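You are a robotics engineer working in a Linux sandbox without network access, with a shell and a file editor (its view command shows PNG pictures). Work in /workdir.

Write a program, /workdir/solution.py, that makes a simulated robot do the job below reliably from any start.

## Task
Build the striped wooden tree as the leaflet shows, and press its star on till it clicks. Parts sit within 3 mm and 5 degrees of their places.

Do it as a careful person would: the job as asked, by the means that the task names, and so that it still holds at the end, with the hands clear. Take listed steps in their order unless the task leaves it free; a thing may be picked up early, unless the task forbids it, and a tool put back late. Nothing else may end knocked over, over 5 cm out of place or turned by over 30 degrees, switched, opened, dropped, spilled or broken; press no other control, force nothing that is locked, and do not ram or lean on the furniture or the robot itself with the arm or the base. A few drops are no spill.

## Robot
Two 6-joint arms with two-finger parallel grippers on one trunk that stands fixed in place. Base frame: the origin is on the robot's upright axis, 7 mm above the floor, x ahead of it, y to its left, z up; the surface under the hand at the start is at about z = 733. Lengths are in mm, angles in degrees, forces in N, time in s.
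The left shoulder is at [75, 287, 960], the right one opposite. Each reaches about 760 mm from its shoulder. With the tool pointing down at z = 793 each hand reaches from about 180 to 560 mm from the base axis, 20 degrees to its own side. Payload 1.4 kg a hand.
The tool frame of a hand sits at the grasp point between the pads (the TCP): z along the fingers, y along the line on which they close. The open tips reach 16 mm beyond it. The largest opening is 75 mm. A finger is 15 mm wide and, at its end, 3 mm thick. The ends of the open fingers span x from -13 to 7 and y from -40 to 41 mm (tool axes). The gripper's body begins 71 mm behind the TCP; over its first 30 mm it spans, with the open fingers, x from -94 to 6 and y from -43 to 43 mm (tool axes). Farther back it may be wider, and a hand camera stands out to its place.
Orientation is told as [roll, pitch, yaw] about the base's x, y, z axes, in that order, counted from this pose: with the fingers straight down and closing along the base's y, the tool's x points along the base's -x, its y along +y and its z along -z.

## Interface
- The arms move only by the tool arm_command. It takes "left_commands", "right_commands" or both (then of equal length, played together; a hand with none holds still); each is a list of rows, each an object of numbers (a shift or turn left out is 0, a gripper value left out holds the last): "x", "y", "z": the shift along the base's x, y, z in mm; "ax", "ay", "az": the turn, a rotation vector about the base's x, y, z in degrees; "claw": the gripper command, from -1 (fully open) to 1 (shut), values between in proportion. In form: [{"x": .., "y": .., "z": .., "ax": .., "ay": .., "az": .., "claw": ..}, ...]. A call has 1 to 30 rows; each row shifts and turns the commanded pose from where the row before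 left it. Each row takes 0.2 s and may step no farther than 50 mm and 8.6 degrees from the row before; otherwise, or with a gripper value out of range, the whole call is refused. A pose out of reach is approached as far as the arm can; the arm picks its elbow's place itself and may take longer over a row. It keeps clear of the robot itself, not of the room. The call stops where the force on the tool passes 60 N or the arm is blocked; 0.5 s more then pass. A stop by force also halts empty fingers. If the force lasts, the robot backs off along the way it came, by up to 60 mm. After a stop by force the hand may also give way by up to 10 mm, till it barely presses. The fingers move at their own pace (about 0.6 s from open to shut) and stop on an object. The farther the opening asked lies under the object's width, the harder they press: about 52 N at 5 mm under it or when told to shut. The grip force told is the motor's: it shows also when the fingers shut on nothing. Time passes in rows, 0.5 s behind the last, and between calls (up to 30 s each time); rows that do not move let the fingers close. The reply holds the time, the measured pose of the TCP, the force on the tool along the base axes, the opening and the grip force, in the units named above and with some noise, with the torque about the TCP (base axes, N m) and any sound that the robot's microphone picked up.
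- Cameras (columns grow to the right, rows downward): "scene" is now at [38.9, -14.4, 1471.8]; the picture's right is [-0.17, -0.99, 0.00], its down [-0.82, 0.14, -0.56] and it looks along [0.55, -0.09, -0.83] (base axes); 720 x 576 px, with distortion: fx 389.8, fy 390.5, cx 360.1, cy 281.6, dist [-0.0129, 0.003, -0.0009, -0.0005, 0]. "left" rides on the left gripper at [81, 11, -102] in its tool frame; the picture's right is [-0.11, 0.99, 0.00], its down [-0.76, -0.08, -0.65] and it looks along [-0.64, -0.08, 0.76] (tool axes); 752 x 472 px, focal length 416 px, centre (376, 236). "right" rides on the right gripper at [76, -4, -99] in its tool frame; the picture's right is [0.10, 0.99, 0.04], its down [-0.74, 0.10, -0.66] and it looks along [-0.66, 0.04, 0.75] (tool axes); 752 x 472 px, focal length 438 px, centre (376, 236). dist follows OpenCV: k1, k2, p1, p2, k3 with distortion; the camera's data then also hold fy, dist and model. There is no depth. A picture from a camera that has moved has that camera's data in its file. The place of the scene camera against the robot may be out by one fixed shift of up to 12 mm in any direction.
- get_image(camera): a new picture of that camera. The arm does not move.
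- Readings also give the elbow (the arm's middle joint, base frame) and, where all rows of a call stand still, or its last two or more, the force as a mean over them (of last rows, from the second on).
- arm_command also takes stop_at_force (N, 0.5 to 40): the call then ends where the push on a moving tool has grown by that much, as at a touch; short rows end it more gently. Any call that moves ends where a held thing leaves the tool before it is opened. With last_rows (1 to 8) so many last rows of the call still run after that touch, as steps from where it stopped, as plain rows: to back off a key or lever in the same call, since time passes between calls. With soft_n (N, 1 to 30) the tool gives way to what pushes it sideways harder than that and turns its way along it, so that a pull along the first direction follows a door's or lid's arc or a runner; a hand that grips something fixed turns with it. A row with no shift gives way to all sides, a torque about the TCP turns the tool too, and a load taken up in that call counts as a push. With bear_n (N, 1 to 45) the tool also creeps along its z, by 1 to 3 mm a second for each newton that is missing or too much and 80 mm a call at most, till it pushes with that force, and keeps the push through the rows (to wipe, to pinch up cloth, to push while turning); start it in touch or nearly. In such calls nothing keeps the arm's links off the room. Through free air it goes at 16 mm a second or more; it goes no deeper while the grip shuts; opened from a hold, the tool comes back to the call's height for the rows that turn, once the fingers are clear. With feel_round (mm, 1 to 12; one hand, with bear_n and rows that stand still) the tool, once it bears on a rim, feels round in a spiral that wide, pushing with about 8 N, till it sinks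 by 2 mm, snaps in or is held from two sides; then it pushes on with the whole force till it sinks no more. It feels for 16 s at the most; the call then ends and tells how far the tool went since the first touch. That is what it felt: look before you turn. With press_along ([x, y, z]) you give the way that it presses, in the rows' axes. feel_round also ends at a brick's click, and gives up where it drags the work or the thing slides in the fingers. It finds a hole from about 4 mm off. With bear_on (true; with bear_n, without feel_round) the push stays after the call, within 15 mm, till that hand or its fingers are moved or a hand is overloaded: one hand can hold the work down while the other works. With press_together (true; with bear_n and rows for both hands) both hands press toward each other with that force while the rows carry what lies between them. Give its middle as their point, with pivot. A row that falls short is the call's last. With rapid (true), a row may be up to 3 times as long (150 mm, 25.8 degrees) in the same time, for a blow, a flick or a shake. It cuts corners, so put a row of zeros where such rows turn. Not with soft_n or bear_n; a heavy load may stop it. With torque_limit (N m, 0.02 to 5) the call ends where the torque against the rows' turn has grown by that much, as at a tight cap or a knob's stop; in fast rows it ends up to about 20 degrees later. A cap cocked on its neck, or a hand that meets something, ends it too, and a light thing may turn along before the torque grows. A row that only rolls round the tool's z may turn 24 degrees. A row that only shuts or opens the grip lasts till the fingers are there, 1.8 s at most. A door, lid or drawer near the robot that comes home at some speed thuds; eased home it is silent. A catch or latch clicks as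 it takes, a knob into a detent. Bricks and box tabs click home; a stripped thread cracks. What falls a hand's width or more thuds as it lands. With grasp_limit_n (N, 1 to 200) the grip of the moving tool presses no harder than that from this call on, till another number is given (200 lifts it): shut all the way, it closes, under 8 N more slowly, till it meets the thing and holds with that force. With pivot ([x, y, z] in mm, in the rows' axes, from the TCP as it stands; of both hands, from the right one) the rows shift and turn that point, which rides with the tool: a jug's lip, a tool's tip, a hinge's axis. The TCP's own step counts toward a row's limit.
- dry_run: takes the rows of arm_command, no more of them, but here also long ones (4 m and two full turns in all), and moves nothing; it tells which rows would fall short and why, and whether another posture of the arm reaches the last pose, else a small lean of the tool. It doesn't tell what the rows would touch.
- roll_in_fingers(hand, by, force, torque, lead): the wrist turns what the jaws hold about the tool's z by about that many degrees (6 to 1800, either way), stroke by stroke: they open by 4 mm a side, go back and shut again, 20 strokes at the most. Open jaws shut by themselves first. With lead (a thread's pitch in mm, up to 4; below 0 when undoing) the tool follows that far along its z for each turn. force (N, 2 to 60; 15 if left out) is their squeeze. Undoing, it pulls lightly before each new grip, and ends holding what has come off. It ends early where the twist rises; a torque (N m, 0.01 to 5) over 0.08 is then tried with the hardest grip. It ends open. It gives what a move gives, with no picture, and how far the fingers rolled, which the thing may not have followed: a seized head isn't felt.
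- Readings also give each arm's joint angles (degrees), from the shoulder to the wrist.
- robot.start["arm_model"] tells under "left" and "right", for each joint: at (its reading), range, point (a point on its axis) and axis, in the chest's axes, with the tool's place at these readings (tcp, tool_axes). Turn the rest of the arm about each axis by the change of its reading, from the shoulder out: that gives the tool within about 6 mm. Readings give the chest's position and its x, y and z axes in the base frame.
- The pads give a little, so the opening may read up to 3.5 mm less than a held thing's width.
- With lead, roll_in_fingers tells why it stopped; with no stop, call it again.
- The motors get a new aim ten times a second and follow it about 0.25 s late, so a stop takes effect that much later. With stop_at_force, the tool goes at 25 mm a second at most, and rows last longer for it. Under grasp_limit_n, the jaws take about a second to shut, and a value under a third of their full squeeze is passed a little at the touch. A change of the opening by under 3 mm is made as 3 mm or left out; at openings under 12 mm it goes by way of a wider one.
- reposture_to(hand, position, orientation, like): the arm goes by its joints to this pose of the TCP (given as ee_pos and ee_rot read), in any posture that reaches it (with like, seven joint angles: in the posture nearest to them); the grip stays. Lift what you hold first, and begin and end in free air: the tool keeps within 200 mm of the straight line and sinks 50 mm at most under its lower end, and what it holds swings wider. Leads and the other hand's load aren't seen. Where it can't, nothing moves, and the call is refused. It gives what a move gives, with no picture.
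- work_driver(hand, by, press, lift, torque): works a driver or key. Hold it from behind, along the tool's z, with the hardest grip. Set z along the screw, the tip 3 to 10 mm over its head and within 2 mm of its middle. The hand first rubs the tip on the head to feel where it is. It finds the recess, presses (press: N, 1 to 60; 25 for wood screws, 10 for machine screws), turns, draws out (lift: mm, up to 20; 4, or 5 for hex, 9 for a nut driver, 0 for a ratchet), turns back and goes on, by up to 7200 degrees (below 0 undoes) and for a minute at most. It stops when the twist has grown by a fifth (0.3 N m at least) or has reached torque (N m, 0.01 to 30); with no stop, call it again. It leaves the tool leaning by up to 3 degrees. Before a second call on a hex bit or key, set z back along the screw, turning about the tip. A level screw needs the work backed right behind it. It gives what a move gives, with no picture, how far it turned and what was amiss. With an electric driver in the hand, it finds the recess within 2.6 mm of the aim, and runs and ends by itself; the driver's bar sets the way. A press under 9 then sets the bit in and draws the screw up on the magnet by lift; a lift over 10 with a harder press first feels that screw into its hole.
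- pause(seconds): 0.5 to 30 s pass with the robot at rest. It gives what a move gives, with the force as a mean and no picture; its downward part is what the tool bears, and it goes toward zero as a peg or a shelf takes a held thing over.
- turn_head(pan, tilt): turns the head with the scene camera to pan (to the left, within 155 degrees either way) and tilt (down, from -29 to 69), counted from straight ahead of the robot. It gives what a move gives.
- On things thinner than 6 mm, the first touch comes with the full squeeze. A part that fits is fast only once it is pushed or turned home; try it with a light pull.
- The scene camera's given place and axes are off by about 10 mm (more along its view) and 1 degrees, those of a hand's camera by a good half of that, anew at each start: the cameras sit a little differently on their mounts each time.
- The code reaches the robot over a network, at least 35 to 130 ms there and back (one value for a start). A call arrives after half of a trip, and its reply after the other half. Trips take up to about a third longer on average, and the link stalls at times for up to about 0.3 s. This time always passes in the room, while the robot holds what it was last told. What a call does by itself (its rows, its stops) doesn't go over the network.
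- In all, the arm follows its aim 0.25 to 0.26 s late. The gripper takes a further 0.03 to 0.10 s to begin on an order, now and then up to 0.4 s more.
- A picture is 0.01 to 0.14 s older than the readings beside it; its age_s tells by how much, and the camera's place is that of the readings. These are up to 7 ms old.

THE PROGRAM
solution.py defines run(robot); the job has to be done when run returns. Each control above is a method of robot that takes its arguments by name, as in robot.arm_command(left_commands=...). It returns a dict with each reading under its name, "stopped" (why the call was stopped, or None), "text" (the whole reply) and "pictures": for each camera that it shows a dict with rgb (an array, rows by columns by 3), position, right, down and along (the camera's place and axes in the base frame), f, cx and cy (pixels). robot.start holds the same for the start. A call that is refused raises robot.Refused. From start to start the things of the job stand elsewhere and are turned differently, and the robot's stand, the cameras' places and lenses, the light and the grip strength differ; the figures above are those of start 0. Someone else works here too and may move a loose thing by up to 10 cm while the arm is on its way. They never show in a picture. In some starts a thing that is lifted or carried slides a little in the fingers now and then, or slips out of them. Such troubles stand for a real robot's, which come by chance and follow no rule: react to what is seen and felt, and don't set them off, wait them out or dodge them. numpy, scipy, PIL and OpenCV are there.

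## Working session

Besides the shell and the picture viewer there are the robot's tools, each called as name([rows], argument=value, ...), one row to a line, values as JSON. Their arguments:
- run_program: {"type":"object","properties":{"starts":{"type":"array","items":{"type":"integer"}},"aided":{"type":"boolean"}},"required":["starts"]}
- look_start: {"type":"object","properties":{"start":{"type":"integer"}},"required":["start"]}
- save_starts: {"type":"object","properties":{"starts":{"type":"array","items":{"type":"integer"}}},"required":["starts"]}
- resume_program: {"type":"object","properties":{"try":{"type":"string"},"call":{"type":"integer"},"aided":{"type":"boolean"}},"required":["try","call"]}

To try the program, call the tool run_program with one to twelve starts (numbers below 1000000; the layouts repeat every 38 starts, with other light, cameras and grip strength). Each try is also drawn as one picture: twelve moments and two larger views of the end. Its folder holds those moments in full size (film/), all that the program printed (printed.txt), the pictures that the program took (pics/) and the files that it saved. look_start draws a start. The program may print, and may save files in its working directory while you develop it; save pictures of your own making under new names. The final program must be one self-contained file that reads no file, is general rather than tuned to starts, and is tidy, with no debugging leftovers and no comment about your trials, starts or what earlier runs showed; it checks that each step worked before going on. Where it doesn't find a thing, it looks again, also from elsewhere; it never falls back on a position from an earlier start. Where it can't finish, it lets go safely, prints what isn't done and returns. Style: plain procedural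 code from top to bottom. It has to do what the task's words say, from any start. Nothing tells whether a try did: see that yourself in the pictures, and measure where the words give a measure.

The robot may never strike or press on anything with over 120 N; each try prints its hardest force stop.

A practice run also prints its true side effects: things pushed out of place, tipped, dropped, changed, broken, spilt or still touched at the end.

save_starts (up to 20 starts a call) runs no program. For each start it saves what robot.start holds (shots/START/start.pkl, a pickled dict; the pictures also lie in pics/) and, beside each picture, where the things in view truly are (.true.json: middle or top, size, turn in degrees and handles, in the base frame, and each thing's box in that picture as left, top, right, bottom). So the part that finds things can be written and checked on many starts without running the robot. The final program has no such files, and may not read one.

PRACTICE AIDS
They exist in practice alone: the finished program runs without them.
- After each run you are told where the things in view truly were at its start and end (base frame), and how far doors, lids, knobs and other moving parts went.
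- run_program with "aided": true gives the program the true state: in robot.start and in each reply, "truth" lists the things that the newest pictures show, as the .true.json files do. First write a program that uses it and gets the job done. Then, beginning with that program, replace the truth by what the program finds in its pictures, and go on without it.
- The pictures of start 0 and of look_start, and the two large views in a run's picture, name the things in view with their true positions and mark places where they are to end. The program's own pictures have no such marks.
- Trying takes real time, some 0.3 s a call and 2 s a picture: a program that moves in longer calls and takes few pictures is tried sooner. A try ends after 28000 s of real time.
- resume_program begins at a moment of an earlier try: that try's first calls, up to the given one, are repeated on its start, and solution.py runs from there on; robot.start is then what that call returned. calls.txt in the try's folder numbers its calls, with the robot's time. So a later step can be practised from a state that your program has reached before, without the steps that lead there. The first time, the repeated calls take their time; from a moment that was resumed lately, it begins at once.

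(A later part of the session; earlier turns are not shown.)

run_program(starts=[8])

```text
start 8: the program ran to its end; ended at 62 s after 33 calls; force stops 0; side effects: none; picture: runs/012_start8/film.png
truly, at the start (base frame, mm): tree foot middle [564.0, -46.0, 836.0], turned -76.0 degrees; tree trunk middle [385.0, -45.0, 752.0], turned 150.0 degrees; green tree slat middle [435.0, 219.0, 749.0], turned -3.0 degrees; red tree slat middle [361.0, -236.0, 749.0], turned -108.0 degrees; teal tree slat middle [624.0, -344.0, 749.0], turned -42.0 degrees; orange tree slat middle [290.0, 170.0, 749.0], turned 90.0 degrees; cream tree slat middle [540.0, 269.0, 749.0], turned -66.0 degrees; purple tree slat middle [386.0, -369.0, 749.0], turned 54.0 degrees; blue tree slat middle [552.0, 184.0, 749.0], turned -10.0 degrees; pink tree slat middle [401.0, -251.0, 749.0], turned 104.0 degrees; tree star middle [404.0, -103.0, 772.0], turned 101.0 degrees; tree parts board middle [458.0, -26.0, 742.0], turned -80.0 degrees; painted t-shirt middle [556.0, 570.0, 766.0], its own corners (two of the hem, then the upper outer ends) [[634.0, 586.0, 736.0], [564.0, 567.0, 736.0], [493.0, 660.0, 736.0], [622.0, 502.0, 736.0]], the middle of its top edge [470.0, 580.0, 740.0], 20% lying open
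truly, at the end (base frame, mm): tree foot middle [564.0, -46.0, 836.0], turned -76.0 degrees; tree trunk middle [385.0, -45.0, 752.0], turned 150.0 degrees; green tree slat middle [435.0, 219.0, 749.0], turned -3.0 degrees; red tree slat middle [361.0, -236.0, 749.0], turned -108.0 degrees; teal tree slat middle [624.0, -344.0, 749.0], turned -42.0 degrees; orange tree slat middle [290.0, 170.0, 749.0], turned 90.0 degrees; cream tree slat middle [540.0, 269.0, 749.0], turned -66.0 degrees; purple tree slat middle [386.0, -369.0, 749.0], turned 54.0 degrees; blue tree slat middle [552.0, 184.0, 749.0], turned -10.0 degrees; pink tree slat middle [401.0, -251.0, 749.0], turned 104.0 degrees; tree star middle [404.0, -103.0, 772.0], turned 101.0 degrees; tree parts board middle [458.0, -26.0, 742.0], turned -80.0 degrees; tree leaflet middle [772.0, 26.0, 867.0], turned -85.0 degrees; painted t-shirt middle [556.0, 570.0, 766.0], its own corners (two of the hem, then the upper outer ends) [[634.0, 586.0, 736.0], [564.0, 567.0, 736.0], [493.0, 660.0, 736.0], [622.0, 502.0, 736.0]], the middle of its top edge [470.0, 580.0, 740.0], 20% lying open
truly, parts that move: white gift mailer left inner wall turns from 90 (shut) to 0 (open) degrees: 0 at the start, 0 to 0 on the way, 0 at the end
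<run_path>.Setback: the foot part is not where it was
```

```bash
cd /workdir; cut -c1-170 runs/012_start8/out.txt | head -90
```

```text
   2     7 survey
   3     7  look scene 0  
   3     7  search scene cream False 
   3     7 calibrate
   6    13  look left 5  
   9    17  look left 5  
  12    23  look left 4  
  15    28  look left 9  
  19    37  look right 9  
  22    40  look right 5  
  25    45  look right 7  
  28    50  look right 9  
  29    54  survey
  30    54   look scene 10  
  30    54   search scene cream False 
  30    54 carry_foot
  30    54  pick right foot
  31    56   fingers 33 33.3 0.1
  33    62   look right 0  
  33    62   search right foot False 
  33    62   SETBACK the foot part is not where it was
Traceback (most recent call last):
  File "solution.py", line 1520, in run
    try: _run(_Rec(robot))
         ~~~~^^^^^^^^^^^^^
  File "solution.py", line 1453, in run
    carry_foot(world)
    ~~~~~~~~~~^^^^^^^
  File "solution.py", line 1481, in g
    try: r = f(*a, **k)
             ~^^^^^^^^^
  File "solution.py", line 1366, in carry_foot
    pick(world, HANDS[side], "foot", grasps[index])
    ~~~~^^^^^^^^^^^^^^^^^^^^^^^^^^^^^^^^^^^^^^^^^^^
  File "solution.py", line 1481, in g
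    try: r = f(*a, **k)
             ~^^^^^^^^^
  File "solution.py", line 1304, in pick
    look_at(world, hand, name)
    ~~~~~~~^^^^^^^^^^^^^^^^^^^
  File "solution.py", line 1253, in look_at
    raise Setback(f"the {name} part is not where it was")
<run_path>.Setback: the foot part is not where it was
```

```bash
cd /workdir && wc -l src/*.py dev/*.py && cat src/a_geom.py src/b_shapes.py src/c_arm.py
```

```text
   103 src/a_geom.py
    73 src/b_shapes.py
    94 src/c_arm.py
   161 src/d_filter.py
   478 src/e_vision.py
   214 src/f_plan.py
   105 src/g_move.py
   230 src/h_task.py
    24 dev/arm.py
    76 dev/ba.py
    12 dev/c1.py
    24 dev/col0.py
    35 dev/col1.py
    11 dev/crop.py
    18 dev/ed.py
    15 dev/fing.py
    35 dev/fing2.py
    65 dev/hook.py
    22 dev/k0.py
    14 dev/k1.py
    39 dev/kin.py
    23 dev/lib0.py
    32 dev/lib1.py
    28 dev/load.py
    14 dev/mont.py
    29 dev/replay.py
    48 dev/shapes0.py
    18 dev/survey.py
    21 dev/t1.py
    14 dev/t2.py
    32 dev/t3.py
    13 dev/t4.py
    30 dev/t5.py
    22 dev/t6.py
    25 dev/t7.py
    83 dev/vis0.py
  2280 total
"""Builds the striped wooden tree: trunk, eight slats from the longest up, then the star.

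Lengths are in mm, angles in degrees. A pose is a 4 x 4 matrix in the base frame.
A part's own frame has x along its length, z along its hole, and its origin under the hole.
One Kalman filter holds the poses of all parts and the errors of the arms and cameras;
every picture corrects it through the parts' edges.
"""
import itertools
from types import SimpleNamespace

import cv2
import numpy as np
from scipy.linalg import eigvalsh
from scipy.sparse.csgraph import dijkstra
from scipy.spatial import ConvexHull
from scipy.spatial.transform import Rotation


# ---------------------------------------------------------------- poses

X, Y, Z = 0, 1, 2


def length(vector):
    return np.linalg.norm(vector, axis=-1)


def unit(vector):
    return vector / np.maximum(length(vector), 1e-9)[..., None]


def ramp(value, zero, one):
    return np.clip((value - zero) / (one - zero), 0, 1)


def grid(*ranges):
    """All combinations of the given values, one to a row."""
    return np.array(list(itertools.product(*ranges)), float)


def pose(place=(0, 0, 0), axes=np.eye(3)):
    result = np.eye(4)
    result[:3, :3], result[:3, 3] = axes, place
    return result


def shift(x=0.0, y=0.0, z=0.0):
    place = np.stack(np.broadcast_arrays(x, y, z), -1)
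    result = np.zeros(place.shape[:-1] + (4, 4)) + np.eye(4)
    result[..., :3, 3] = place
    return result


def spin(axis, degrees):
    angle, i, j = np.radians(degrees), (axis + 1) % 3, (axis + 2) % 3
    result = np.zeros(np.shape(angle) + (4, 4)) + np.eye(4)
    result[..., i, i] = result[..., j, j] = np.cos(angle)
    result[..., j, i], result[..., i, j] = np.sin(angle), -np.sin(angle)
    return result


def inverse(frame):
    return np.linalg.inv(frame)


def carried(frame, points):
    """Rows of points given in a frame (or in each of many), told in the frame's parent."""
    return points @ np.swapaxes(frame[..., :3, :3], -1, -2) + frame[..., None, :3, 3]


def turn_of(frame):
    return Rotation.from_matrix(frame[..., :3, :3]).as_rotvec(degrees=True)


def nudged(frame, step):
    """The pose shifted by step[:3] and turned by step[3:6], both in its own axes."""
    return frame @ pose(step[:3], cv2.Rodrigues(np.radians(step[3:6]))[0])


def step_between(first, second):
    between = inverse(first) @ second
    return np.r_[between[:3, 3], turn_of(between)]


def way_between(first, second):
    """Shift and turn from one pose to another, along the base's axes."""
    return np.r_[second[:3, 3] - first[:3, 3], turn_of(second @ inverse(first))]


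def twists(frame):
    """Turns small steps in a frame's own axes into steps about the base's origin."""
    result = np.zeros((6, 6))
    result[:3, :3] = result[3:, 3:] = frame[:3, :3]
    result[:3, 3:] = np.radians(np.cross(frame[:3, 3], frame[:3, :3].T).T)
    return result


def yaw_of(frame):
    return np.degrees(np.arctan2(frame[..., 1, 0], frame[..., 0, 0]))


def tilt_of(frame):
    return np.degrees(np.arccos(np.clip(frame[..., 2, 2], -1, 1)))


# ---------------------------------------------------------------- the kit, at scale 1

SLATS = ["green", "red", "teal", "orange", "cream", "purple", "blue", "pink"]
ORDER = ["trunk"] + SLATS + ["star"]
PARTS = ["foot"] + ORDER
WIDTH, SLAT_HEIGHT, TRUNK_HEIGHT, PLATE_HEIGHT, POST_TOP = 23.45, 17.3, 25.2, 21.5, 201.8
STAR_MIDDLE, STAR_THICKNESS = 37.4, 13.6
BOARD_HALF = np.array([151.0, 390.0])

# Hue, how far it may differ from kit to kit, and saturation, all against the board's grey.
COLOURS = {"foot": (24, 24, 0.45), "trunk": (19, 24, 0.42), "green": (127, 32, 0.38), "red": (2, 28, 1.05),
           "teal": (183, 20, 0.62), "orange": (28, 23, 1.1), "cream": (32, 32, 0.17), "purple": (276, 24, 0.49),
           "blue": (222, 20, 0.66), "pink": (334, 22, 0.64), "star": (49, 15, 1.05)}


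def ring(long, wide, z):
    return np.array([[1, -1, 0], [1, 1, 0], [-1, 1, 0], [-1, -1, 0]]) * [long / 2, wide / 2, 0] + [0, 0, z]


def loft(rings):
    """Edges (two ends, two face normals) of a body through rings that run anticlockwise about its axis."""
    axis = unit(rings[-1].mean(0) - rings[0].mean(0))
    count = len(rings[0])
    sides = [unit(np.cross(np.roll(a, -1, 0) - a, b - a)) for a, b in zip(rings, rings[1:])]
    layers = [np.tile(-axis, (count, 1))] + sides + [np.tile(axis, (count, 1))]
    edges = []
    for k, points in enumerate(rings):
        for i in range(count):
            edges.append([points[i], points[(i + 1) % count], layers[k][i], layers[k + 1][i]])
            if k < len(sides):
                edges.append([points[i], rings[k + 1][i], sides[k][i - 1], sides[k][i]])
    return edges


def shape_of(edges, rounding, bodies):
    corners = np.vstack(bodies)
    return SimpleNamespace(
        edges=np.array(edges), rounding=np.broadcast_to(rounding, len(edges)), bodies=bodies,
        planes=[np.unique(ConvexHull(body).equations.round(5), axis=0) for body in bodies],
        corners=corners, size=np.ptp(corners, axis=0))


def block_shape(bottom, top, height):
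    rings = [ring(bottom, WIDTH, 0), ring(top, WIDTH, height)]
    edges = loft(rings)
    for z, normal in ((0, (0, 0, -1)), (height, (0, 0, 1))):
        hole = ring(14.3, 7.4, z)
        edges += [[a, b, normal, normal] for a, b in zip(hole, np.roll(hole, -1, 0))]
    return shape_of(edges, 0.5, [np.vstack(rings)])


def foot_shape():
    plate = [ring(127.3, 88, 0), ring(127.3, 88, PLATE_HEIGHT)]
    post = [ring(13.5, 6.6, PLATE_HEIGHT), ring(13.5, 6.6, POST_TOP - 2.5), ring(9.5, 2.2, POST_TOP)]
    return shape_of(loft(plate) + loft(post), [2.2] * 12 + [0.4] * 20, [np.vstack(plate), np.vstack(post)])


def star_shape():
    angle, radius = np.radians(36 * np.arange(10)), np.tile([28.2, 12.6], 5)
    faces = [np.c_[radius * np.sin(angle), np.full(10, y), STAR_MIDDLE + radius * np.cos(angle)]
             for y in (-STAR_THICKNESS / 2, STAR_THICKNESS / 2)]
    socket = [ring(19.6, 15.6, 0), ring(19.6, 15.6, 11)]
    neck = [ring(12, 13, 11), ring(12, 13, STAR_MIDDLE)]
    rays = [np.vstack([np.vstack([face[[i - 1, i, i + 1]], face.mean(0)]) for face in faces])
            for i in range(0, 10, 2)]
    edges = [edge for edge in loft(faces) if not any(abs(x) < 1 and z < STAR_MIDDLE for x, _, z in edge[:2])]
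    return shape_of(edges + loft(socket), 0.4, rays + [np.vstack(socket), np.vstack(neck)])


SHAPES = {"foot": foot_shape(), "trunk": block_shape(33.2, 33.2, TRUNK_HEIGHT), "star": star_shape()}
SHAPES.update({name: block_shape(168 - 17.6 * i, 150.4 - 17.6 * i, SLAT_HEIGHT) for i, name in enumerate(SLATS)})


# ---------------------------------------------------------------- the arms' geometry

HANDS = ["left", "right"]
OTHER = {"left": "right", "right": "left"}
SHOULDER = {"left": np.array([60.0, 300, 960]), "right": np.array([60.0, -300, 960])}
# For each joint: its place on the link before, its axis, its sense and its reading when unturned.
CHAIN = [((0, 0, 0), Z, 1, 0), ((20, 0, 0), Y, 1, 0), ((0, 0, 264), Y, 1, 90),
         ((245, 0, 60), Y, 1, 90), ((0, 0, -74), X, -1, 90), ((0, 0, 0), Z, -1, 0)]
WRIST = np.array([-44, 0, -166.3])
DOWN = pose(axes=np.diag([-1.0, 1, -1]))
LOWEST, HIGHEST = np.array([-148, -88, 28, -88, 2, -118]), np.array([148, 118, 175, 88, 178, 118])
WIDEST = 75.0
# Sections of a finger, from its root to its tip: z, least x, greatest x and thickness, in tool axes.
FINGER = np.array([[-71, -94, 6, 25], [-52, -90, 6, 25], [-34, -49, 6, 16.5],
                   [-12.5, -30, 6, 7.5], [9, -11, 6, 3.7], [15.5, -6, 6, 2.5]])


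def links(hand, joints):
    """The frames of the six joints and of the tool, for one posture or for many."""
    frames = [shift(*SHOULDER[hand])]
    for i, (place, axis, sense, zero) in enumerate(CHAIN):
        frames.append(frames[-1] @ pose(place) @ spin(axis, sense * (joints[..., i] - zero)))
    return frames[1:] + [frames[-1] @ pose(WRIST) @ DOWN]


def joint_twists(frames):
    return np.array([sense * twists(frame)[:, 3 + axis] for frame, (_, axis, sense, _) in zip(frames, CHAIN)]).T


def joints_for(hand, tool):
    """The posture for a tool pose (or for many); out of reach, the elbow comes out beyond its limit."""
    wrist = tool[..., :3, 3] + tool[..., :3, :3] @ WRIST - SHOULDER[hand]
    swing = np.degrees(np.arctan2(wrist[..., Y], wrist[..., X]))
    axes = spin(Z, -swing) @ tool @ DOWN
    pitch = np.arctan2(axes[..., 0, 2], axes[..., 2, 2])
    lean = np.arcsin(np.clip(axes[..., 1, 2], -1, 1))
    roll = np.arctan2(axes[..., 1, 0], axes[..., 1, 1])
    out, up = length(wrist[..., :2]) + 74 * np.sin(pitch) - 20, wrist[..., Z] + 74 * np.cos(pitch)
    upper, lower = 264, np.hypot(245, 60)
    bend = np.arccos(np.clip((out ** 2 + up ** 2 - upper ** 2 - lower ** 2) / (2 * upper * lower), -1, 1))
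    shoulder = np.arctan2(out, up) - np.arctan2(lower * np.sin(bend), upper + lower * np.cos(bend))
    elbow = bend + np.arctan2(60, 245)
    return np.degrees(np.stack(
        [np.radians(swing), shoulder, elbow, pitch - shoulder - elbow + np.pi, np.pi / 2 + lean, -roll], -1))


def joint_room(joints):
    return np.minimum(joints - LOWEST, HIGHEST - joints).min(-1)


def row_of_balls(first, last, radius, count):
    return np.c_[np.linspace(first, last, count), np.full(count, radius)]


# Balls (x, y, z, radius) that cover the arm, each set with the number of the frame that carries it.
LINK_BALLS = [(1, row_of_balls((0, 0, 44), (0, 0, 264), 46, 6)),
              (2, row_of_balls((50, 0, 55), (245, 0, 60), 40, 6)),
              (3, row_of_balls((40, 0, -65), (0, 0, -65), 44, 2)),
              (6, row_of_balls((-44, 0, -160), (-44, 0, -110), 36, 3))]
ROUGH_HAND = np.array([[-20, 0, -25, 50], [-44, -25, -75, 60], [-44, 25, -75, 60], [25, 0, -112, 25],
                       [78, 0, -105, 38]], float)


def link_balls(frames, on_tool):
    """Middles and radii of the balls on an arm's links, and of further ones on its tool."""
    sets = LINK_BALLS + [(6, on_tool)]
    return (np.concatenate([carried(frames[i], balls[:, :3]) for i, balls in sets], -2),
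            np.concatenate([balls[:, 3] for _, balls in sets]))


def hand_balls(opening, lens):
    """Small balls that cover the fingers, the gripper's body and the camera, in tool axes."""
    balls = []
    for z in np.linspace(14.5, -60, 11):
        low, high, thick = (np.interp(z, FINGER[:, 0], FINGER[:, i]) for i in (1, 2, 3))
        ys = opening / 2 + np.array([1, thick - 1])
        balls.append(grid(np.linspace(low + 1, high - 1, int((high - low) / 14) + 2), np.r_[ys, -ys], [z], [1]))
    balls.append(grid(np.linspace(-85, -3, 8), np.linspace(-33, 33, 7), [-72], [9]))
    balls.append(grid(np.linspace(-80, -8, 4), np.linspace(-30, 30, 3), [-84], [17]))
    housing = carried(lens, np.array([[0, 0, -12.0]]))[0]
    balls += [row_of_balls((-10, 0, -115), housing, 7, 8), [[*housing, 21]]]
    return np.vstack(balls)


def hand_bodies(opening):
    """Convex pieces of the fingers and of the gripper's body, in tool axes."""
    bodies = [grid((-94, 6), (-43, 43), (-101, -71)), grid((-10, 6), (-opening / 2, 36 - opening / 2), (-71, -64))]
    for side in (-1, 1):
        sections = [grid((low, high), (side * opening / 2, side * (opening / 2 + thick)), [z])
                    for z, low, high, thick in FINGER]
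        bodies += [np.vstack(pair) for pair in zip(sections, sections[1:])]
    return bodies
```

```bash
cd /workdir && cat src/d_filter.py src/e_vision.py
```

```text
# ---------------------------------------------------------------- what is known, and how well

SCALE, LEVEL = 0, 1
PLAY = np.array([0.1, 0.12, 0.15, 0.25, 0.25, 0.25])


def read_pose(reply, hand):
    axes = Rotation.from_euler("xyz", reply[hand + "_ee_rot"], degrees=True).as_matrix()
    return pose(reply[hand + "_ee_pos"], axes) @ DOWN


def given_pose(shot):
    left, _, right = np.linalg.svd(np.c_[shot["right"], shot["down"], shot["along"]])
    return pose(shot["position"], left @ right)


def new_world(robot):
    """The filter's state: the kit's scale (in percent), the board's level, the arms, cameras and parts."""
    world = SimpleNamespace(robot=robot, reply=robot.start, scale=1.0, level=745.0, board=None,
                            head=np.eye(4), arms={}, nodes={}, greys={}, colours=dict(COLOURS), sounds=[])
    spread = [3.0, 10.0]

    def slots(values):
        spread.extend(values)
        return np.arange(len(spread) - 6, len(spread))

    world.nodes["scene camera"] = SimpleNamespace(parent="head", pose=np.eye(4), at=slots([10, 10, 14, 1, 1, 1]))
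    for hand in HANDS:
        tool = read_pose(robot.start, hand)
        bracket = inverse(tool) @ given_pose(robot.start["pictures"][hand])
        world.arms[hand] = SimpleNamespace(
            joints=joints_for(hand, tool), aim=tool, bracket=bracket, opening=robot.start[hand + "_grip_width"],
            error=np.zeros(6), error_at=slots([0.6, 0.6, 0.9, 2.5, 2.5, 2.5]), play=np.zeros(6), play_at=slots(PLAY),
            drag=DRAG.copy(), stick=STICK.copy(), finger_fits=0)
        world.nodes[hand + " camera"] = SimpleNamespace(parent=hand, pose=bracket, at=slots([4, 4, 8, 0.5, 0.5, 0.5]))
        world.nodes[hand + " stand"] = SimpleNamespace(parent=None, pose=np.eye(4), at=slots([12, 12, 8] + [0.02] * 3))
    for name in PARTS:
        world.nodes[name] = SimpleNamespace(parent=None, pose=None, at=slots([1] * 6))
    world.cov = np.diag(np.square(spread))
    for hand in HANDS:
        near_reading = np.diag([1 / 7.0 ** 2] * 3 + [0] * 4)
        absorb(world, None, hand, SimpleNamespace(frame=where(world, hand), scale=1, curvature=near_reading, gradient=0))
    return world


def located(world, name):
    """The pose of a hand, camera or part, and how it shifts and turns with each entry of the state."""
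    if name in HANDS:
        arm = world.arms[name]
        frames, slope = true_links(world, name, arm.joints), located(world, name + " stand")[1]
        slope[:, arm.error_at] = slope[:, arm.play_at] = joint_twists(frames)
        return frames[-1], slope
    if name in world.nodes:
        node = world.nodes[name]
        frame, slope = located(world, node.parent)
        slope[:, node.at] = twists(frame @ node.pose)
        return frame @ node.pose, slope
    return (world.head if name == "head" else np.eye(4)), np.zeros((6, len(world.cov)))


def true_links(world, hand, joints):
    """Where an arm's links truly are at these joint readings."""
    arm = world.arms[hand]
    return [world.nodes[hand + " stand"].pose @ frame for frame in links(hand, joints + arm.error + arm.play)]


def readings_for(world, hand, tool):
    """The joint readings at which the tool truly has this pose."""
    arm = world.arms[hand]
    return joints_for(hand, inverse(world.nodes[hand + " stand"].pose) @ tool) - arm.error - arm.play


def where(world, name):
    return located(world, name)[0]


def seen_from(world, viewer, name):
    """The pose of one thing in the frame of another, and its slope in the thing's own axes."""
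    (base, base_slope), (frame, slope) = located(world, viewer), located(world, name)
    return inverse(base) @ frame, twists(inverse(frame)) @ (slope - base_slope)


def known_parts(world):
    return [name for name in PARTS if world.nodes[name].pose is not None]


def riders(world, parent):
    return [name for name in known_parts(world) if world.nodes[name].parent == parent]


def correct(world, change):
    world.scale *= 1 + change[SCALE] / 100
    world.level += change[LEVEL]
    for arm in world.arms.values():
        arm.error, arm.play = arm.error + change[arm.error_at], arm.play + change[arm.play_at]
    for node in world.nodes.values():
        if node.pose is not None:
            node.pose = nudged(node.pose, change[node.at])


def absorb(world, viewer, name, fit):
    """Takes in a measured pose and scale, given with the curvature and gradient of their cost."""
    total = np.zeros(len(world.cov))
    for _ in range(3):
        frame, slope = seen_from(world, viewer, name)
        slope = np.vstack([slope, np.eye(len(total))[SCALE]])
        gap = np.r_[step_between(frame, fit.frame), 100 * (fit.scale / world.scale - 1)] + slope @ total
        gain = world.cov @ slope.T @ inverse(np.eye(7) + fit.curvature @ slope @ world.cov @ slope.T)
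        change = gain @ (fit.curvature @ gap - fit.gradient) - total
        correct(world, change)
        total += change
    world.cov = world.cov - gain @ fit.curvature @ slope @ world.cov
    world.cov = (world.cov + world.cov.T) / 2


def restate(world, at, slope):
    """Replaces some entries of the state by a linear function of the whole."""
    change = np.eye(len(world.cov))
    change[at] = slope
    world.cov = change @ world.cov @ change.T


def loosen(world, name, spread, axes=np.eye(4)):
    """Adds doubt about a part's pose: three shifts and three turns along the given axes."""
    own = np.kron(np.eye(2), where(world, name)[:3, :3].T @ axes[:3, :3]) * spread
    at = world.nodes[name].at
    world.cov[np.ix_(at, at)] += own @ own.T


def hand_over(world, name, parent):
    """Lets a part ride on a hand, or on nothing, from where it is now."""
    node = world.nodes[name]
    frame, slope = seen_from(world, parent, name)
    node.parent, node.pose = parent, frame
    restate(world, node.at, slope)


def assume(world, name, parent, frame, spread):
    """Forgets a part's pose and takes a new one; without a parent, its height goes with the board's."""
    node = world.nodes[name]
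    node.parent, node.pose = parent, frame
    slope = np.zeros((6, len(world.cov)))
    if parent is None:
        slope[:3, LEVEL] = frame[Z, :3]
    elif parent == "foot":
        slope[Z, SCALE] = frame[Z, 3] / 100
    restate(world, node.at, slope)
    loosen(world, name, spread, where(world, parent))


def note_joints(world, hand, joints):
    """Takes new joint readings; the farther the arm went, the less is known of its play."""
    arm = world.arms[hand]
    kept = np.exp(-length(joints - arm.joints) / 40)
    arm.joints, arm.play = joints, arm.play * kept
    world.cov[arm.play_at] *= kept
    world.cov[:, arm.play_at] *= kept
    world.cov[arm.play_at, arm.play_at] += (1 - kept ** 2) * PLAY ** 2
    world.cov[arm.error_at, arm.error_at] += (1 - kept ** 2) * (PLAY / 8) ** 2


# ---------------------------------------------------------------- pictures

FAR = 5000.0
PALE = 0.26
PLATFORM = grid((-150, 140), (-420, 420), (843, 893))
# Outlines of a finger (two ends, the way outward, the number of samples), y counted from its pad.
FINGER_EDGES = [((-47.35, 1.99, -31.46), (-18.2, 0.18, 0.8), (0, -1, 0), 20),
                ((-4, 0, 15.04), (2, 0, 15), (0, -1, 1), 5),
                ((5.52, 0.64, 14.83), (5.85, 1.79, 15.06), (0, 0, 1), 3),
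                ((5.85, 3.04, 13.01), (5.88, 6.38, -6), (0, 1, 0), 10),
                ((6.07, 7.43, -12.49), (6.18, 20.8, -44.89), (0, 1, 0), 24)]
RACK_EDGE = ((6, -10, -64), (6, -27, -64), (0, 0, 1), 10)


def project(shot, points):
    """Pixels of points that are given in the camera's frame."""
    depth = np.maximum(points[..., Z], 5.0)
    x, y = points[..., X] / depth, points[..., Y] / depth
    if "dist" in shot:
        k1, k2, p1, p2, k3 = shot["dist"][:5]
        r = np.minimum(x * x + y * y, 3)
        bulge = 1 + r * (k1 + r * (k2 + r * k3))
        x, y = (x * bulge + 2 * p1 * x * y + p2 * (r + 2 * x * x),
                y * bulge + 2 * p2 * x * y + p1 * (r + 2 * y * y))
    return np.stack([shot["f"] * x + shot["cx"], shot.get("fy", shot["f"]) * y + shot["cy"]], -1)


def pixels_of(world, view, points):
    return project(view.shot, carried(inverse(where(world, view.eye)), points))


def spot_under(world, view, pixel, height):
    """The point at that height which a pixel shows."""
    ray = np.array([0, 0, 100.0])
    for _ in range(8):
        ray[:2] += (pixel - project(view.shot, ray)) * 100 / view.shot["f"]
    eye = where(world, view.eye)
    ray = eye[:3, :3] @ ray
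    return eye[:3, 3] + ray * (height - eye[Z, 3]) / min(ray[Z], -1)


def values_at(image, pixels):
    """The image's values at rows of pixels, 0 outside it."""
    return cv2.remap(image, np.float32(pixels)[None], None, cv2.INTER_NEAREST)[0]


def paint(image, pixels, value):
    hull = cv2.convexHull(np.int32(np.clip(pixels, -9000, 9000).round()))
    cv2.fillConvexPoly(image, hull, float(value))


def robot_cover(world, view):
    """For each pixel, the depth from which on the robot hides what is there."""
    to_eye = inverse(where(world, view.eye))
    bodies = [carried(to_eye, PLATFORM)] if view.camera == "scene" else []
    circle = np.c_[np.cos(np.arange(12) * np.pi / 6), np.sin(np.arange(12) * np.pi / 6)]
    for hand in HANDS:
        frames = [to_eye @ frame for frame in true_links(world, hand, world.arms[hand].joints)]
        bodies += [carried(frames[-1], body) for body in hand_bodies(world.arms[hand].opening)]
        if hand != view.camera:
            for middle, radius in zip(*link_balls(frames, ROUGH_HAND[3:] * [1, 1, 1, 0.7])):
                across = np.linalg.svd(middle[None])[2][1:]
                bodies.append(middle + radius * circle @ across)
    cover = np.full(view.image.shape[:2], FAR, np.float32)
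    for body in sorted(bodies, key=lambda body: -body[:, Z].min()):
        if body[:, Z].min() > 10:
            paint(cover, project(view.shot, body), body[:, Z].min())
    cover[[0, -1]] = cover[:, [0, -1]] = 0
    return cv2.erode(cover, np.ones((7, 7)))


def board_area(world, view, margin):
    """The pixels that show the board, or the table within a margin round it (less on the leaflet's side)."""
    deep, wide = BOARD_HALF * world.scale
    points = grid(np.linspace(-deep - margin, deep + min(margin, 45), 12),
                  np.linspace(-wide - margin, wide + margin, 24), [world.level])
    points = carried(inverse(where(world, view.eye)) @ world.board, points)
    area = np.zeros(view.cover.shape, np.uint8)
    if (points[:, Z] > 30).any():
        paint(area, project(view.shot, points[points[:, Z] > 30]), 1)
    return area > 0


def tones(image, grey):
    """Hue, saturation and brightness on a log scale, against a grey of the same camera."""
    red, green, blue = cv2.split(np.log((cv2.GaussianBlur(image, (0, 0), 0.8) + 8) / np.float32(grey + 8)))
    warm, lime = red - (green + blue) / 2, 0.866 * (green - blue)
    return np.degrees(np.arctan2(lime, warm)), np.hypot(warm, lime), np.maximum(np.maximum(red, green), blue)


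def likeness(view, colour):
    """For each pixel, from 0 to 1, how well it suits a colour."""
    if colour not in view.likeness:
        hue, tolerance, vivid = colour
        hues, saturation, brightness = view.tones
        off = abs((hues - hue + 180) % 360 - 180)
        suits = ramp(off, tolerance + 4, tolerance - 4) * ramp(saturation, 0.35 * vivid, 0.6 * vivid)
        if vivid < PALE:
            suits = np.maximum(suits, ramp(view.image.max(-1), 235, 250))
        view.likeness[colour] = np.float32(suits * ramp(saturation, 2.2 * vivid, 1.7 * vivid))
    return view.likeness[colour]


def colour_in(view, name, area):
    """The shade that a part has in an area of the picture, with a narrower tolerance."""
    hue, _, vivid = COLOURS[name]
    area = area & (likeness(view, COLOURS[name]) > 0.3)
    if area.sum() < 10:
        return COLOURS[name]
    return (hue + np.median((view.tones[0][area] - hue + 180) % 360 - 180), 8 + 3 / vivid,
            np.sqrt(vivid * np.median(view.tones[1][area])))


def find_board(world, view):
    """Fits the grey board's rectangle in a plan of the table that is made from the picture."""
    cell = 5.0
    xs, ys = np.arange(-100, 950, cell), np.arange(-750, 750, cell)
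    points = grid(xs, ys, [world.level])
    pixels = np.float32(pixels_of(world, view, points)).reshape(len(xs), len(ys), 2)
    plan = cv2.remap(view.image, pixels, None, cv2.INTER_LINEAR)
    free = cv2.remap(view.cover, pixels, None, cv2.INTER_NEAREST) == FAR
    ahead = free & (abs(xs - 410) < 80)[:, None] & (abs(ys) < 200)
    if ahead.sum() < 200:
        return False
    _, saturation, brightness = tones(plan, np.median(plan[ahead], 0))
    gain = np.float32((ramp(saturation, 0.2, 0.1) * ramp(abs(brightness + 0.1), 0.6, 0.4) - 0.5) * free)
    gain, best = cv2.GaussianBlur(gain, (0, 0), 3), 0.1
    for yaw in np.arange(-60, 60, 1.5):
        stencil = np.zeros((161, 181), np.float32)
        paint(stencil, carried(spin(Z, yaw), ring(*2 * BOARD_HALF, 0))[:, [Y, X]] / cell + [90, 80], 1)
        _, score, _, (column, row) = cv2.minMaxLoc(cv2.matchTemplate(gain, stencil / stencil.sum(), cv2.TM_CCORR))
        if score > best:
            best, world.board = score, shift(xs[row + 80], ys[column + 90]) @ spin(Z, yaw)
    return world.board is not None


def take_view(world, camera):
    """A new picture with what is needed to find parts in it; None if the board's grey is unknown."""
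    shot = world.robot.get_image(camera=camera)["pictures"][camera]
    view = SimpleNamespace(camera=camera, eye=camera + " camera", shot=shot,
                           image=np.float32(shot["rgb"]), likeness={})
    if camera in HANDS:
        arm = world.arms[camera]
        note_joints(world, camera, joints_for(camera, given_pose(shot) @ inverse(arm.bracket)))
        if arm.finger_fits < 3 and arm.opening > WIDEST - 3:
            arm.finger_fits += fit_fingers(world, view)
    else:
        world.head = given_pose(shot)
    view.cover = robot_cover(world, view)
    if world.board is None and not find_board(world, view):
        return None
    bare = board_area(world, view, -15) & (view.cover == FAR) & (outlines(world, view, known_parts(world)) == 0)
    if bare.sum() > 3000:
        world.greys[camera] = np.median(view.image[bare][::7], 0)
    if camera not in world.greys:
        return None
    view.tones = tones(view.image, world.greys[camera])
    view.ceiling = gain_ceiling(world, view)
    return view


def outlines(world, view, names):
    image = np.zeros(view.cover.shape, np.uint8)
    for name in names:
        frame = seen_from(world, view.eye, name)[0]
        for body in SHAPES[name].bodies:
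            points = carried(frame, body * world.scale)
            if points[:, Z].min() > 10:
                paint(image, project(view.shot, points), 1)
    return image


# ---------------------------------------------------------------- fitting edges

def solids(name, frame, scale):
    """The planes that bound each convex piece of a part, in the camera's frame."""
< truncated lines 340-368 >
... (rim | (facing.min(1) > 0.15)) & (in_camera[..., Z].min(1) > 20) & (span > 3)
    counts = np.where(usable, np.minimum(span / 2, 1.6 * span ** 0.65), 0).astype(int)
    edge = np.repeat(np.arange(len(ends)), counts)
    share = (np.arange(len(edge)) - (np.cumsum(counts) - counts)[edge] + 0.5) / counts[edge]
    share = (1 + share * (span[edge] - 2)) / span[edge]
    points = ends[edge, 0] + share[:, None] * (ends[edge, 1] - ends[edge, 0])
    if len(points) < 8:
        return None
    in_camera = carried(frame, points)
    pixels = project(view.shot, in_camera)
    normals = unit(run[edge])[:, ::-1] * [-1, 1]
    normals *= np.sign(((project(view.shot, carried(frame, points + outward[edge])) - pixels) * normals).sum(1)
                       + 1e-9)[:, None]
    open_to_view = ~hidden(in_camera, solids(name, frame, scale) + others)
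    shown = open_to_view & (values_at(view.cover, pixels) > in_camera[:, Z])
    if (shown & rim[edge]).sum() < 8:
        return None
    return SimpleNamespace(points=(points + rounding[edge])[shown] / scale, pixels=pixels[shown],
                           normals=normals[shown], rim=rim[edge][shown], share=shown[open_to_view].mean())


def find_edges(view, own, samples, reach):
    """For each sample, the likeliest edge along its normal, and how far that can be trusted."""
    steps = np.arange(-reach - 3, reach + 3.1, 0.5)
    lines = np.float32(samples.pixels[:, None] + steps[:, None] * samples.normals[:, None])
    along = np.float32(samples.normals[:, None, ::-1] * [-1.2, 1.2])
    profile = sum(cv2.remap(view.image, lines + k * along, None, cv2.INTER_CUBIC, borderMode=cv2.BORDER_REPLICATE)
                  for k in (-1, 0, 1)) / 3
    colour = cv2.remap(own, lines, None, cv2.INTER_LINEAR)
    inside, outside = np.maximum(colour[:, :-12], colour[:, 3:-9]), np.minimum(colour[:, 12:], colour[:, 9:-3])
    suits = np.where(samples.rim[:, None], (0.15 + inside) * (1.25 - outside), np.maximum(inside, colour[:, 12:]) + 0.1)
    contrast = length(profile[:, 7:-3] - profile[:, 3:-7])
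    middle = contrast[:, 1:-1]
    peaks = (middle >= contrast[:, :-2]) & (middle > contrast[:, 2:])
    score = np.sqrt(middle) * suits * np.exp(-0.7 * (steps[6:-6] / reach) ** 2) * peaks
    row, best = np.arange(len(score)), score.argmax(1)
    before, peak, after = (contrast[row, best + k] for k in range(3))
    offset = steps[6:-6][best] + 0.25 * (before - after) / np.minimum(before - 2 * peak + after, -1e-6)
    trust = ramp(peak, 5, 25) * (score[row, best] > 0) * ramp(suits[row, best], 0.1, 0.5)
    return samples.pixels + np.where(trust > 0, offset, 0)[:, None] * samples.normals, trust


def pixel_slopes(shot, frame, points, normals):
    """How far points move along image normals with a step of their frame and with a percent of scale."""
    pixels = project(shot, carried(frame, points))
    pull = np.stack([((project(shot, carried(frame, points + 0.01 * axis)) - pixels) * normals).sum(1)
                     for axis in np.eye(3)], 1) / 0.01
    return pixels, np.c_[pull, np.radians(np.cross(points, pull)), (pull * points).sum(1) / 100]


def fit_edges(view, own, sample, frame, scale, doubt, step, reaches):
    """Moves a pose and a scale, within their doubt, till the sampled edges lie on the picture's."""
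    stiffness = np.zeros((8, 8))
    stiffness[:7, :7], stiffness[7, 7] = inverse(doubt), 1 / 0.3 ** 2
    step = np.r_[step, 0]
    for reach in reaches:
        samples = sample(nudged(frame, step), scale * (1 + step[6] / 100))
        if samples is None:
            return None
        found, trust = find_edges(view, own, samples, reach)
        for tolerance in (reach / 2, reach / 3, reach / 4):
            fit = SimpleNamespace(frame=nudged(frame, step), scale=scale * (1 + step[6] / 100), step=step[:7])
            pixels, slopes = pixel_slopes(view.shot, fit.frame, samples.points * fit.scale, samples.normals)
            slopes = np.c_[slopes, samples.rim]
            misses = ((pixels - found) * samples.normals).sum(1) + step[7] * samples.rim
            weights = trust / (1 + (misses / tolerance) ** 2) / (0.3 * reach) ** 2
            curvature, gradient = slopes.T @ (slopes * weights[:, None]), slopes.T @ (weights * misses)
            swell = step[7]
            step = step - np.linalg.solve(curvature + stiffness, gradient + stiffness @ step)
    # The last unknown is the swelling of the outline by blur; it is left free.
    leak = curvature[:7, 7] / (curvature[7, 7] + stiffness[7, 7])
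    fit.curvature = curvature[:7, :7] - np.outer(leak, curvature[7, :7])
    fit.gradient = gradient[:7] - leak * (gradient[7] + stiffness[7, 7] * swell)
    fit.surprise = fit.step @ stiffness[:7, :7] @ fit.step
    met = ramp(trust, 0, 0.3) * ramp(abs(misses), 1.5, 0.8)
    normals = samples.normals[samples.rim]
    fit.support = eigvalsh(normals.T @ (normals * met[samples.rim, None]) + np.eye(2), normals.T @ normals + np.eye(2))[0]
    fit.met, fit.share, fit.samples = met, samples.share, samples
    return fit


def blunted(fit, floor):
    """The fit, made no surer than a floor of doubt allows."""
    softer = inverse(np.eye(7) + fit.curvature @ floor)
    fit.curvature, fit.gradient = softer @ fit.curvature, softer @ fit.gradient
    return fit


def fit_fingers(world, view):
    """Finds how a hand's camera sits on its bracket from the outline of the open fingers."""
    half = np.array([0, world.arms[view.camera].opening / 2, 0])
    rows = [np.hstack([(np.linspace(first, last, count) + half), np.tile(np.subtract(last, first), (count, 1)),
                       np.tile(outward, (count, 1))]) * np.tile([1, side, 1], 3)
            for side, edges in ((1, FINGER_EDGES), (-1, FINGER_EDGES + [RACK_EDGE]))
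            for first, last, outward, count in edges]
    points, along, outward = np.split(np.vstack(rows), 3, axis=1)

    def sample(frame, _):
        pixels, ahead, beside = (project(view.shot, carried(frame, points + 0.01 * way)) for way in (0, along, outward))
        normals = unit(ahead - pixels)[:, ::-1] * [-1, 1]
        normals *= np.sign(((beside - pixels) * normals).sum(1))[:, None]
        shown = ((pixels > 3) & (pixels + 4 < view.image.shape[1::-1])).all(1)
        return SimpleNamespace(points=points[shown], pixels=pixels[shown], normals=normals[shown],
                               rim=shown[shown], share=shown.mean())

    frame, slope = seen_from(world, view.eye, view.camera)
    on_fingers = grid([6], (-half[Y] - 5, half[Y] + 5), range(-40, -15, 2))
    dark = np.median(values_at(view.image, project(view.shot, carried(frame, on_fingers))), 0)
    _, saturation, brightness = tones(view.image, dark)
    own = np.float32(ramp(saturation, 0.2, 0.1) * ramp(brightness, 0.5, 0.25))
    floor = np.diag([0.4, 0.3, 0.4, 0.4, 0.4, 0.4, 0.01]) ** 2
    doubt = floor + np.pad(slope @ world.cov @ slope.T, (0, 1))
    for start in grid((0, -14, 14), (0, -7, 7), (0, -7, 7)):
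        fit = fit_edges(view, own, sample, frame, 1.0, doubt, np.pad(start @ frame[:3, :3], (0, 4)), (24, 16, 8, 5, 3, 2))
        if fit.support > 0.7:
            break
    else:
        return False
    fit.scale = world.scale
    fit.curvature[6] = fit.curvature[:, 6] = fit.gradient[6] = 0
    absorb(world, view.eye, view.camera, blunted(fit, floor))
    return True


# ---------------------------------------------------------------- finding and following parts

def colour_gain(world, view, name):
    """Above 0 where a pixel speaks for a part (with what rides on it), below 0 where against."""
    group = [name] + riders(world, name)
    gain = np.max([likeness(view, world.colours[member]) for member in group], 0) - np.float32(0.5)
    if world.nodes[name].parent is None:
        gain = np.minimum(gain, view.ceiling)
        gain[outlines(world, view, [other for other in known_parts(world) if other not in group]) > 0] *= 0.2
    return gain * (view.cover == FAR)


def gain_ceiling(world, view):
    """How much a pixel may speak for a loose part: less off the board, and nothing where it looks like the table."""
    on_board = board_area(world, view, -8)
    ceiling = np.where(on_board, 0.5, 0.35 * board_area(world, view, 160))
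    table = board_area(world, view, 50) & ~board_area(world, view, 15) & (view.cover == FAR)
    if table.any():
        hue, vivid = np.median(view.tones[0][table]), np.median(view.tones[1][table])
        ceiling[~on_board & (abs(view.tones[0] - hue) < 8) & (abs(view.tones[1] - vivid) < 0.18)] = 0
    return np.float32(ceiling)


def best_overlay(world, view, name, frame, gain, reach):
    """Slides a part's outline over the colour gain; gives the best score and its shift in pixels."""
    members = [(name, frame)] + [(rider, frame @ world.nodes[rider].pose) for rider in riders(world, name)]
    pieces = [project(view.shot, carried(at, body * world.scale)) for member, at in members
              for body in SHAPES[member].bodies]
    size = np.array(gain.shape[::-1])
    low = np.clip(np.vstack(pieces).min(0), -reach, size).astype(int) - 6
    high = np.clip(np.vstack(pieces).max(0), 0, size + reach).astype(int) + 7
    fine = np.zeros(3 * (high - low)[::-1], np.float32)
    for piece in pieces:
        paint(fine, 3 * (piece - low) + 1, 1)
    inner = cv2.resize(fine, None, fx=1 / 3, fy=1 / 3, interpolation=cv2.INTER_AREA)
    border = cv2.dilate(inner, np.ones((9, 9))) - inner
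    stencil = 1.3 * inner / max(inner.sum(), 1) - 0.7 * border / max(border.sum(), 1)
    window = cv2.warpAffine(gain, np.c_[np.eye(2), reach - low], tuple(map(int, high - low + 2 * reach)))
    scores = cv2.matchTemplate(window, np.float32(stencil), cv2.TM_CCORR)
    away = np.linspace(-1, 1, 2 * reach + 1) ** 2
    _, score, _, corner = cv2.minMaxLoc(scores - 0.02 * (away + away[:, None]))
    return score, np.array(corner) - reach


def fit_part(world, view, name):
    """Fits a part near where it is expected; None if too little of it would show."""
    frame, slope = seen_from(world, view.eye, name)
    to_eye = inverse(where(world, view.eye))
    others = [piece for other in known_parts(world) if other != name
              for piece in solids(other, to_eye @ where(world, other), world.scale)]

    def sample(at, scale):
        return edge_samples(view, name, at, scale, others)

    samples = sample(frame, world.scale)
    if samples is None or samples.share < 0.15:
        return None
    sight = inverse(frame)[:3, 3]
    floor = np.diag([0.15 + 0.2 * length(sight) / view.shot["f"]] * 3 + [0.25, 0.25, 0.25, 0.4]) ** 2
    floor[:3, :3] += np.outer(sight, sight) * 0.003 ** 2
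    slope = np.vstack([slope, np.eye(len(world.cov))[SCALE]])
    doubt = slope @ world.cov @ slope.T + floor
    moves = pixel_slopes(view.shot, frame, samples.points, samples.normals)[1]
    blur = np.sqrt(((moves @ doubt) * moves).sum(1).max())
    step, reaches = np.zeros(7), (5, 3, 2)
    if blur > 2.5:
        if samples.share < 0.3 and blur > 12:
            return None
        _, offset = best_overlay(world, view, name, frame, colour_gain(world, view, name), int(min(3 * blur, 90)))
        moves = pixel_slopes(view.shot, frame, np.tile(samples.points.mean(0), (2, 1)), np.eye(2))[1]
        step = doubt @ moves.T @ np.linalg.solve(moves @ doubt @ moves.T + 4 * np.eye(2), offset)
        reaches = (4, 3, 2, 2) if view.camera == "scene" else (12, 8, 5, 3, 2)
    fit = fit_edges(view, likeness(view, world.colours[name]), sample, frame, world.scale, doubt, step, reaches)
    return fit and blunted(fit, floor)


def follow(world, view, name):
    """Corrects the state by one part. True: seen as expected; False: not there; None: out of sight."""
    fit = fit_part(world, view, name)
    if fit is None:
        return None
    if fit.support < 0.45 or fit.surprise > 30:
        return False
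    absorb(world, view.eye, name, fit)
    return True


def lying(world, name, roll):
    """A part at rest on one of its faces, with its middle over the origin."""
    frame = spin(X, roll) @ shift(z=-SHAPES[name].size[Z] * world.scale / 2)
    return shift(z=world.level - carried(frame, SHAPES[name].corners * world.scale)[:, Z].min()) @ frame


def lay(world, name, frame):
    uneven = [2, 4, 4] if name in SLATS else [0.2, 0.1, 0.1]
    assume(world, name, None, frame, [12, 12, *uneven, 8])


def guesses_for(world, view, name, rolls):
    """Poses (with score and shade) at which a part's outline covers a patch that may have its colour."""
    to_eye = inverse(where(world, view.eye))
    height = world.level + {"foot": 15, "star": 30}.get(name, 10)
    zoom = view.shot["f"] / max(where(world, view.eye)[Z, 3] - height, 150)
    world.colours[name] = COLOURS[name]
    heat = cv2.GaussianBlur(np.maximum(colour_gain(world, view, name), 0), (0, 0), zoom * (24 if name == "foot" else 8))
    rows, columns = np.indices(heat.shape)
    guesses = []
    for _ in range(6):
        _, warmth, _, peak = cv2.minMaxLoc(heat)
        if warmth < 0.08:
            break
        away = np.hypot(columns - peak[0], rows - peak[1]) / zoom
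        reach = SHAPES[name].size[X] / 2 + 10
        heat[away < reach] = 0
        world.colours[name] = colour_in(view, name, away < 12)
        gain = colour_gain(world, view, name)
        spot = shift(*spot_under(world, view, np.array(peak), height)[:2])
        for roll in rolls:
            turns = spin(Z, np.arange(0, 360 if roll == 90 else 180, 10)) @ lying(world, name, roll)
            scores, offsets = zip(*(best_overlay(world, view, name, to_eye @ spot @ turned, gain, int(zoom * reach))
                                    for turned in turns))
            for i in np.flatnonzero((scores >= np.roll(scores, 1)) & (scores > np.roll(scores, -1))):
                frame = shift(*spot_under(world, view, peak + offsets[i], height)[:2]) @ turns[i]
                guesses.append((scores[i], frame, world.colours[name]))
    guesses.sort(key=lambda guess: -guess[0])
    return [guess for guess in guesses[:3 + 2 * len(rolls)] if guess[0] > max(0.25, 0.7 * guesses[0][0])]


def search(world, view, name, rolls=(0,)):
    """Looks for a loose part anywhere on and about the board, on any of the given faces."""
    node = world.nodes[name]
    before = node.parent, node.pose, world.cov.copy(), world.colours[name]
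    node.parent = None
    best, choice = 0, None
    for score, frame, colour in guesses_for(world, view, name, rolls):
        world.colours[name] = colour
        lay(world, name, frame)
        fit = fit_part(world, view, name)
        if fit and fit.support > 0.6 and fit.share > 0.5 and score + fit.met.mean() > best:
            best, choice = score + fit.met.mean(), (frame, colour, fit)
    if choice is None:
        node.parent, node.pose, world.cov, world.colours[name] = before
        return False
    frame, world.colours[name], fit = choice
    lay(world, name, frame)
    loosen(world, name, [50, 50, 0, 0, 0, 20])
    absorb(world, view.eye, name, fit)
    return True
```

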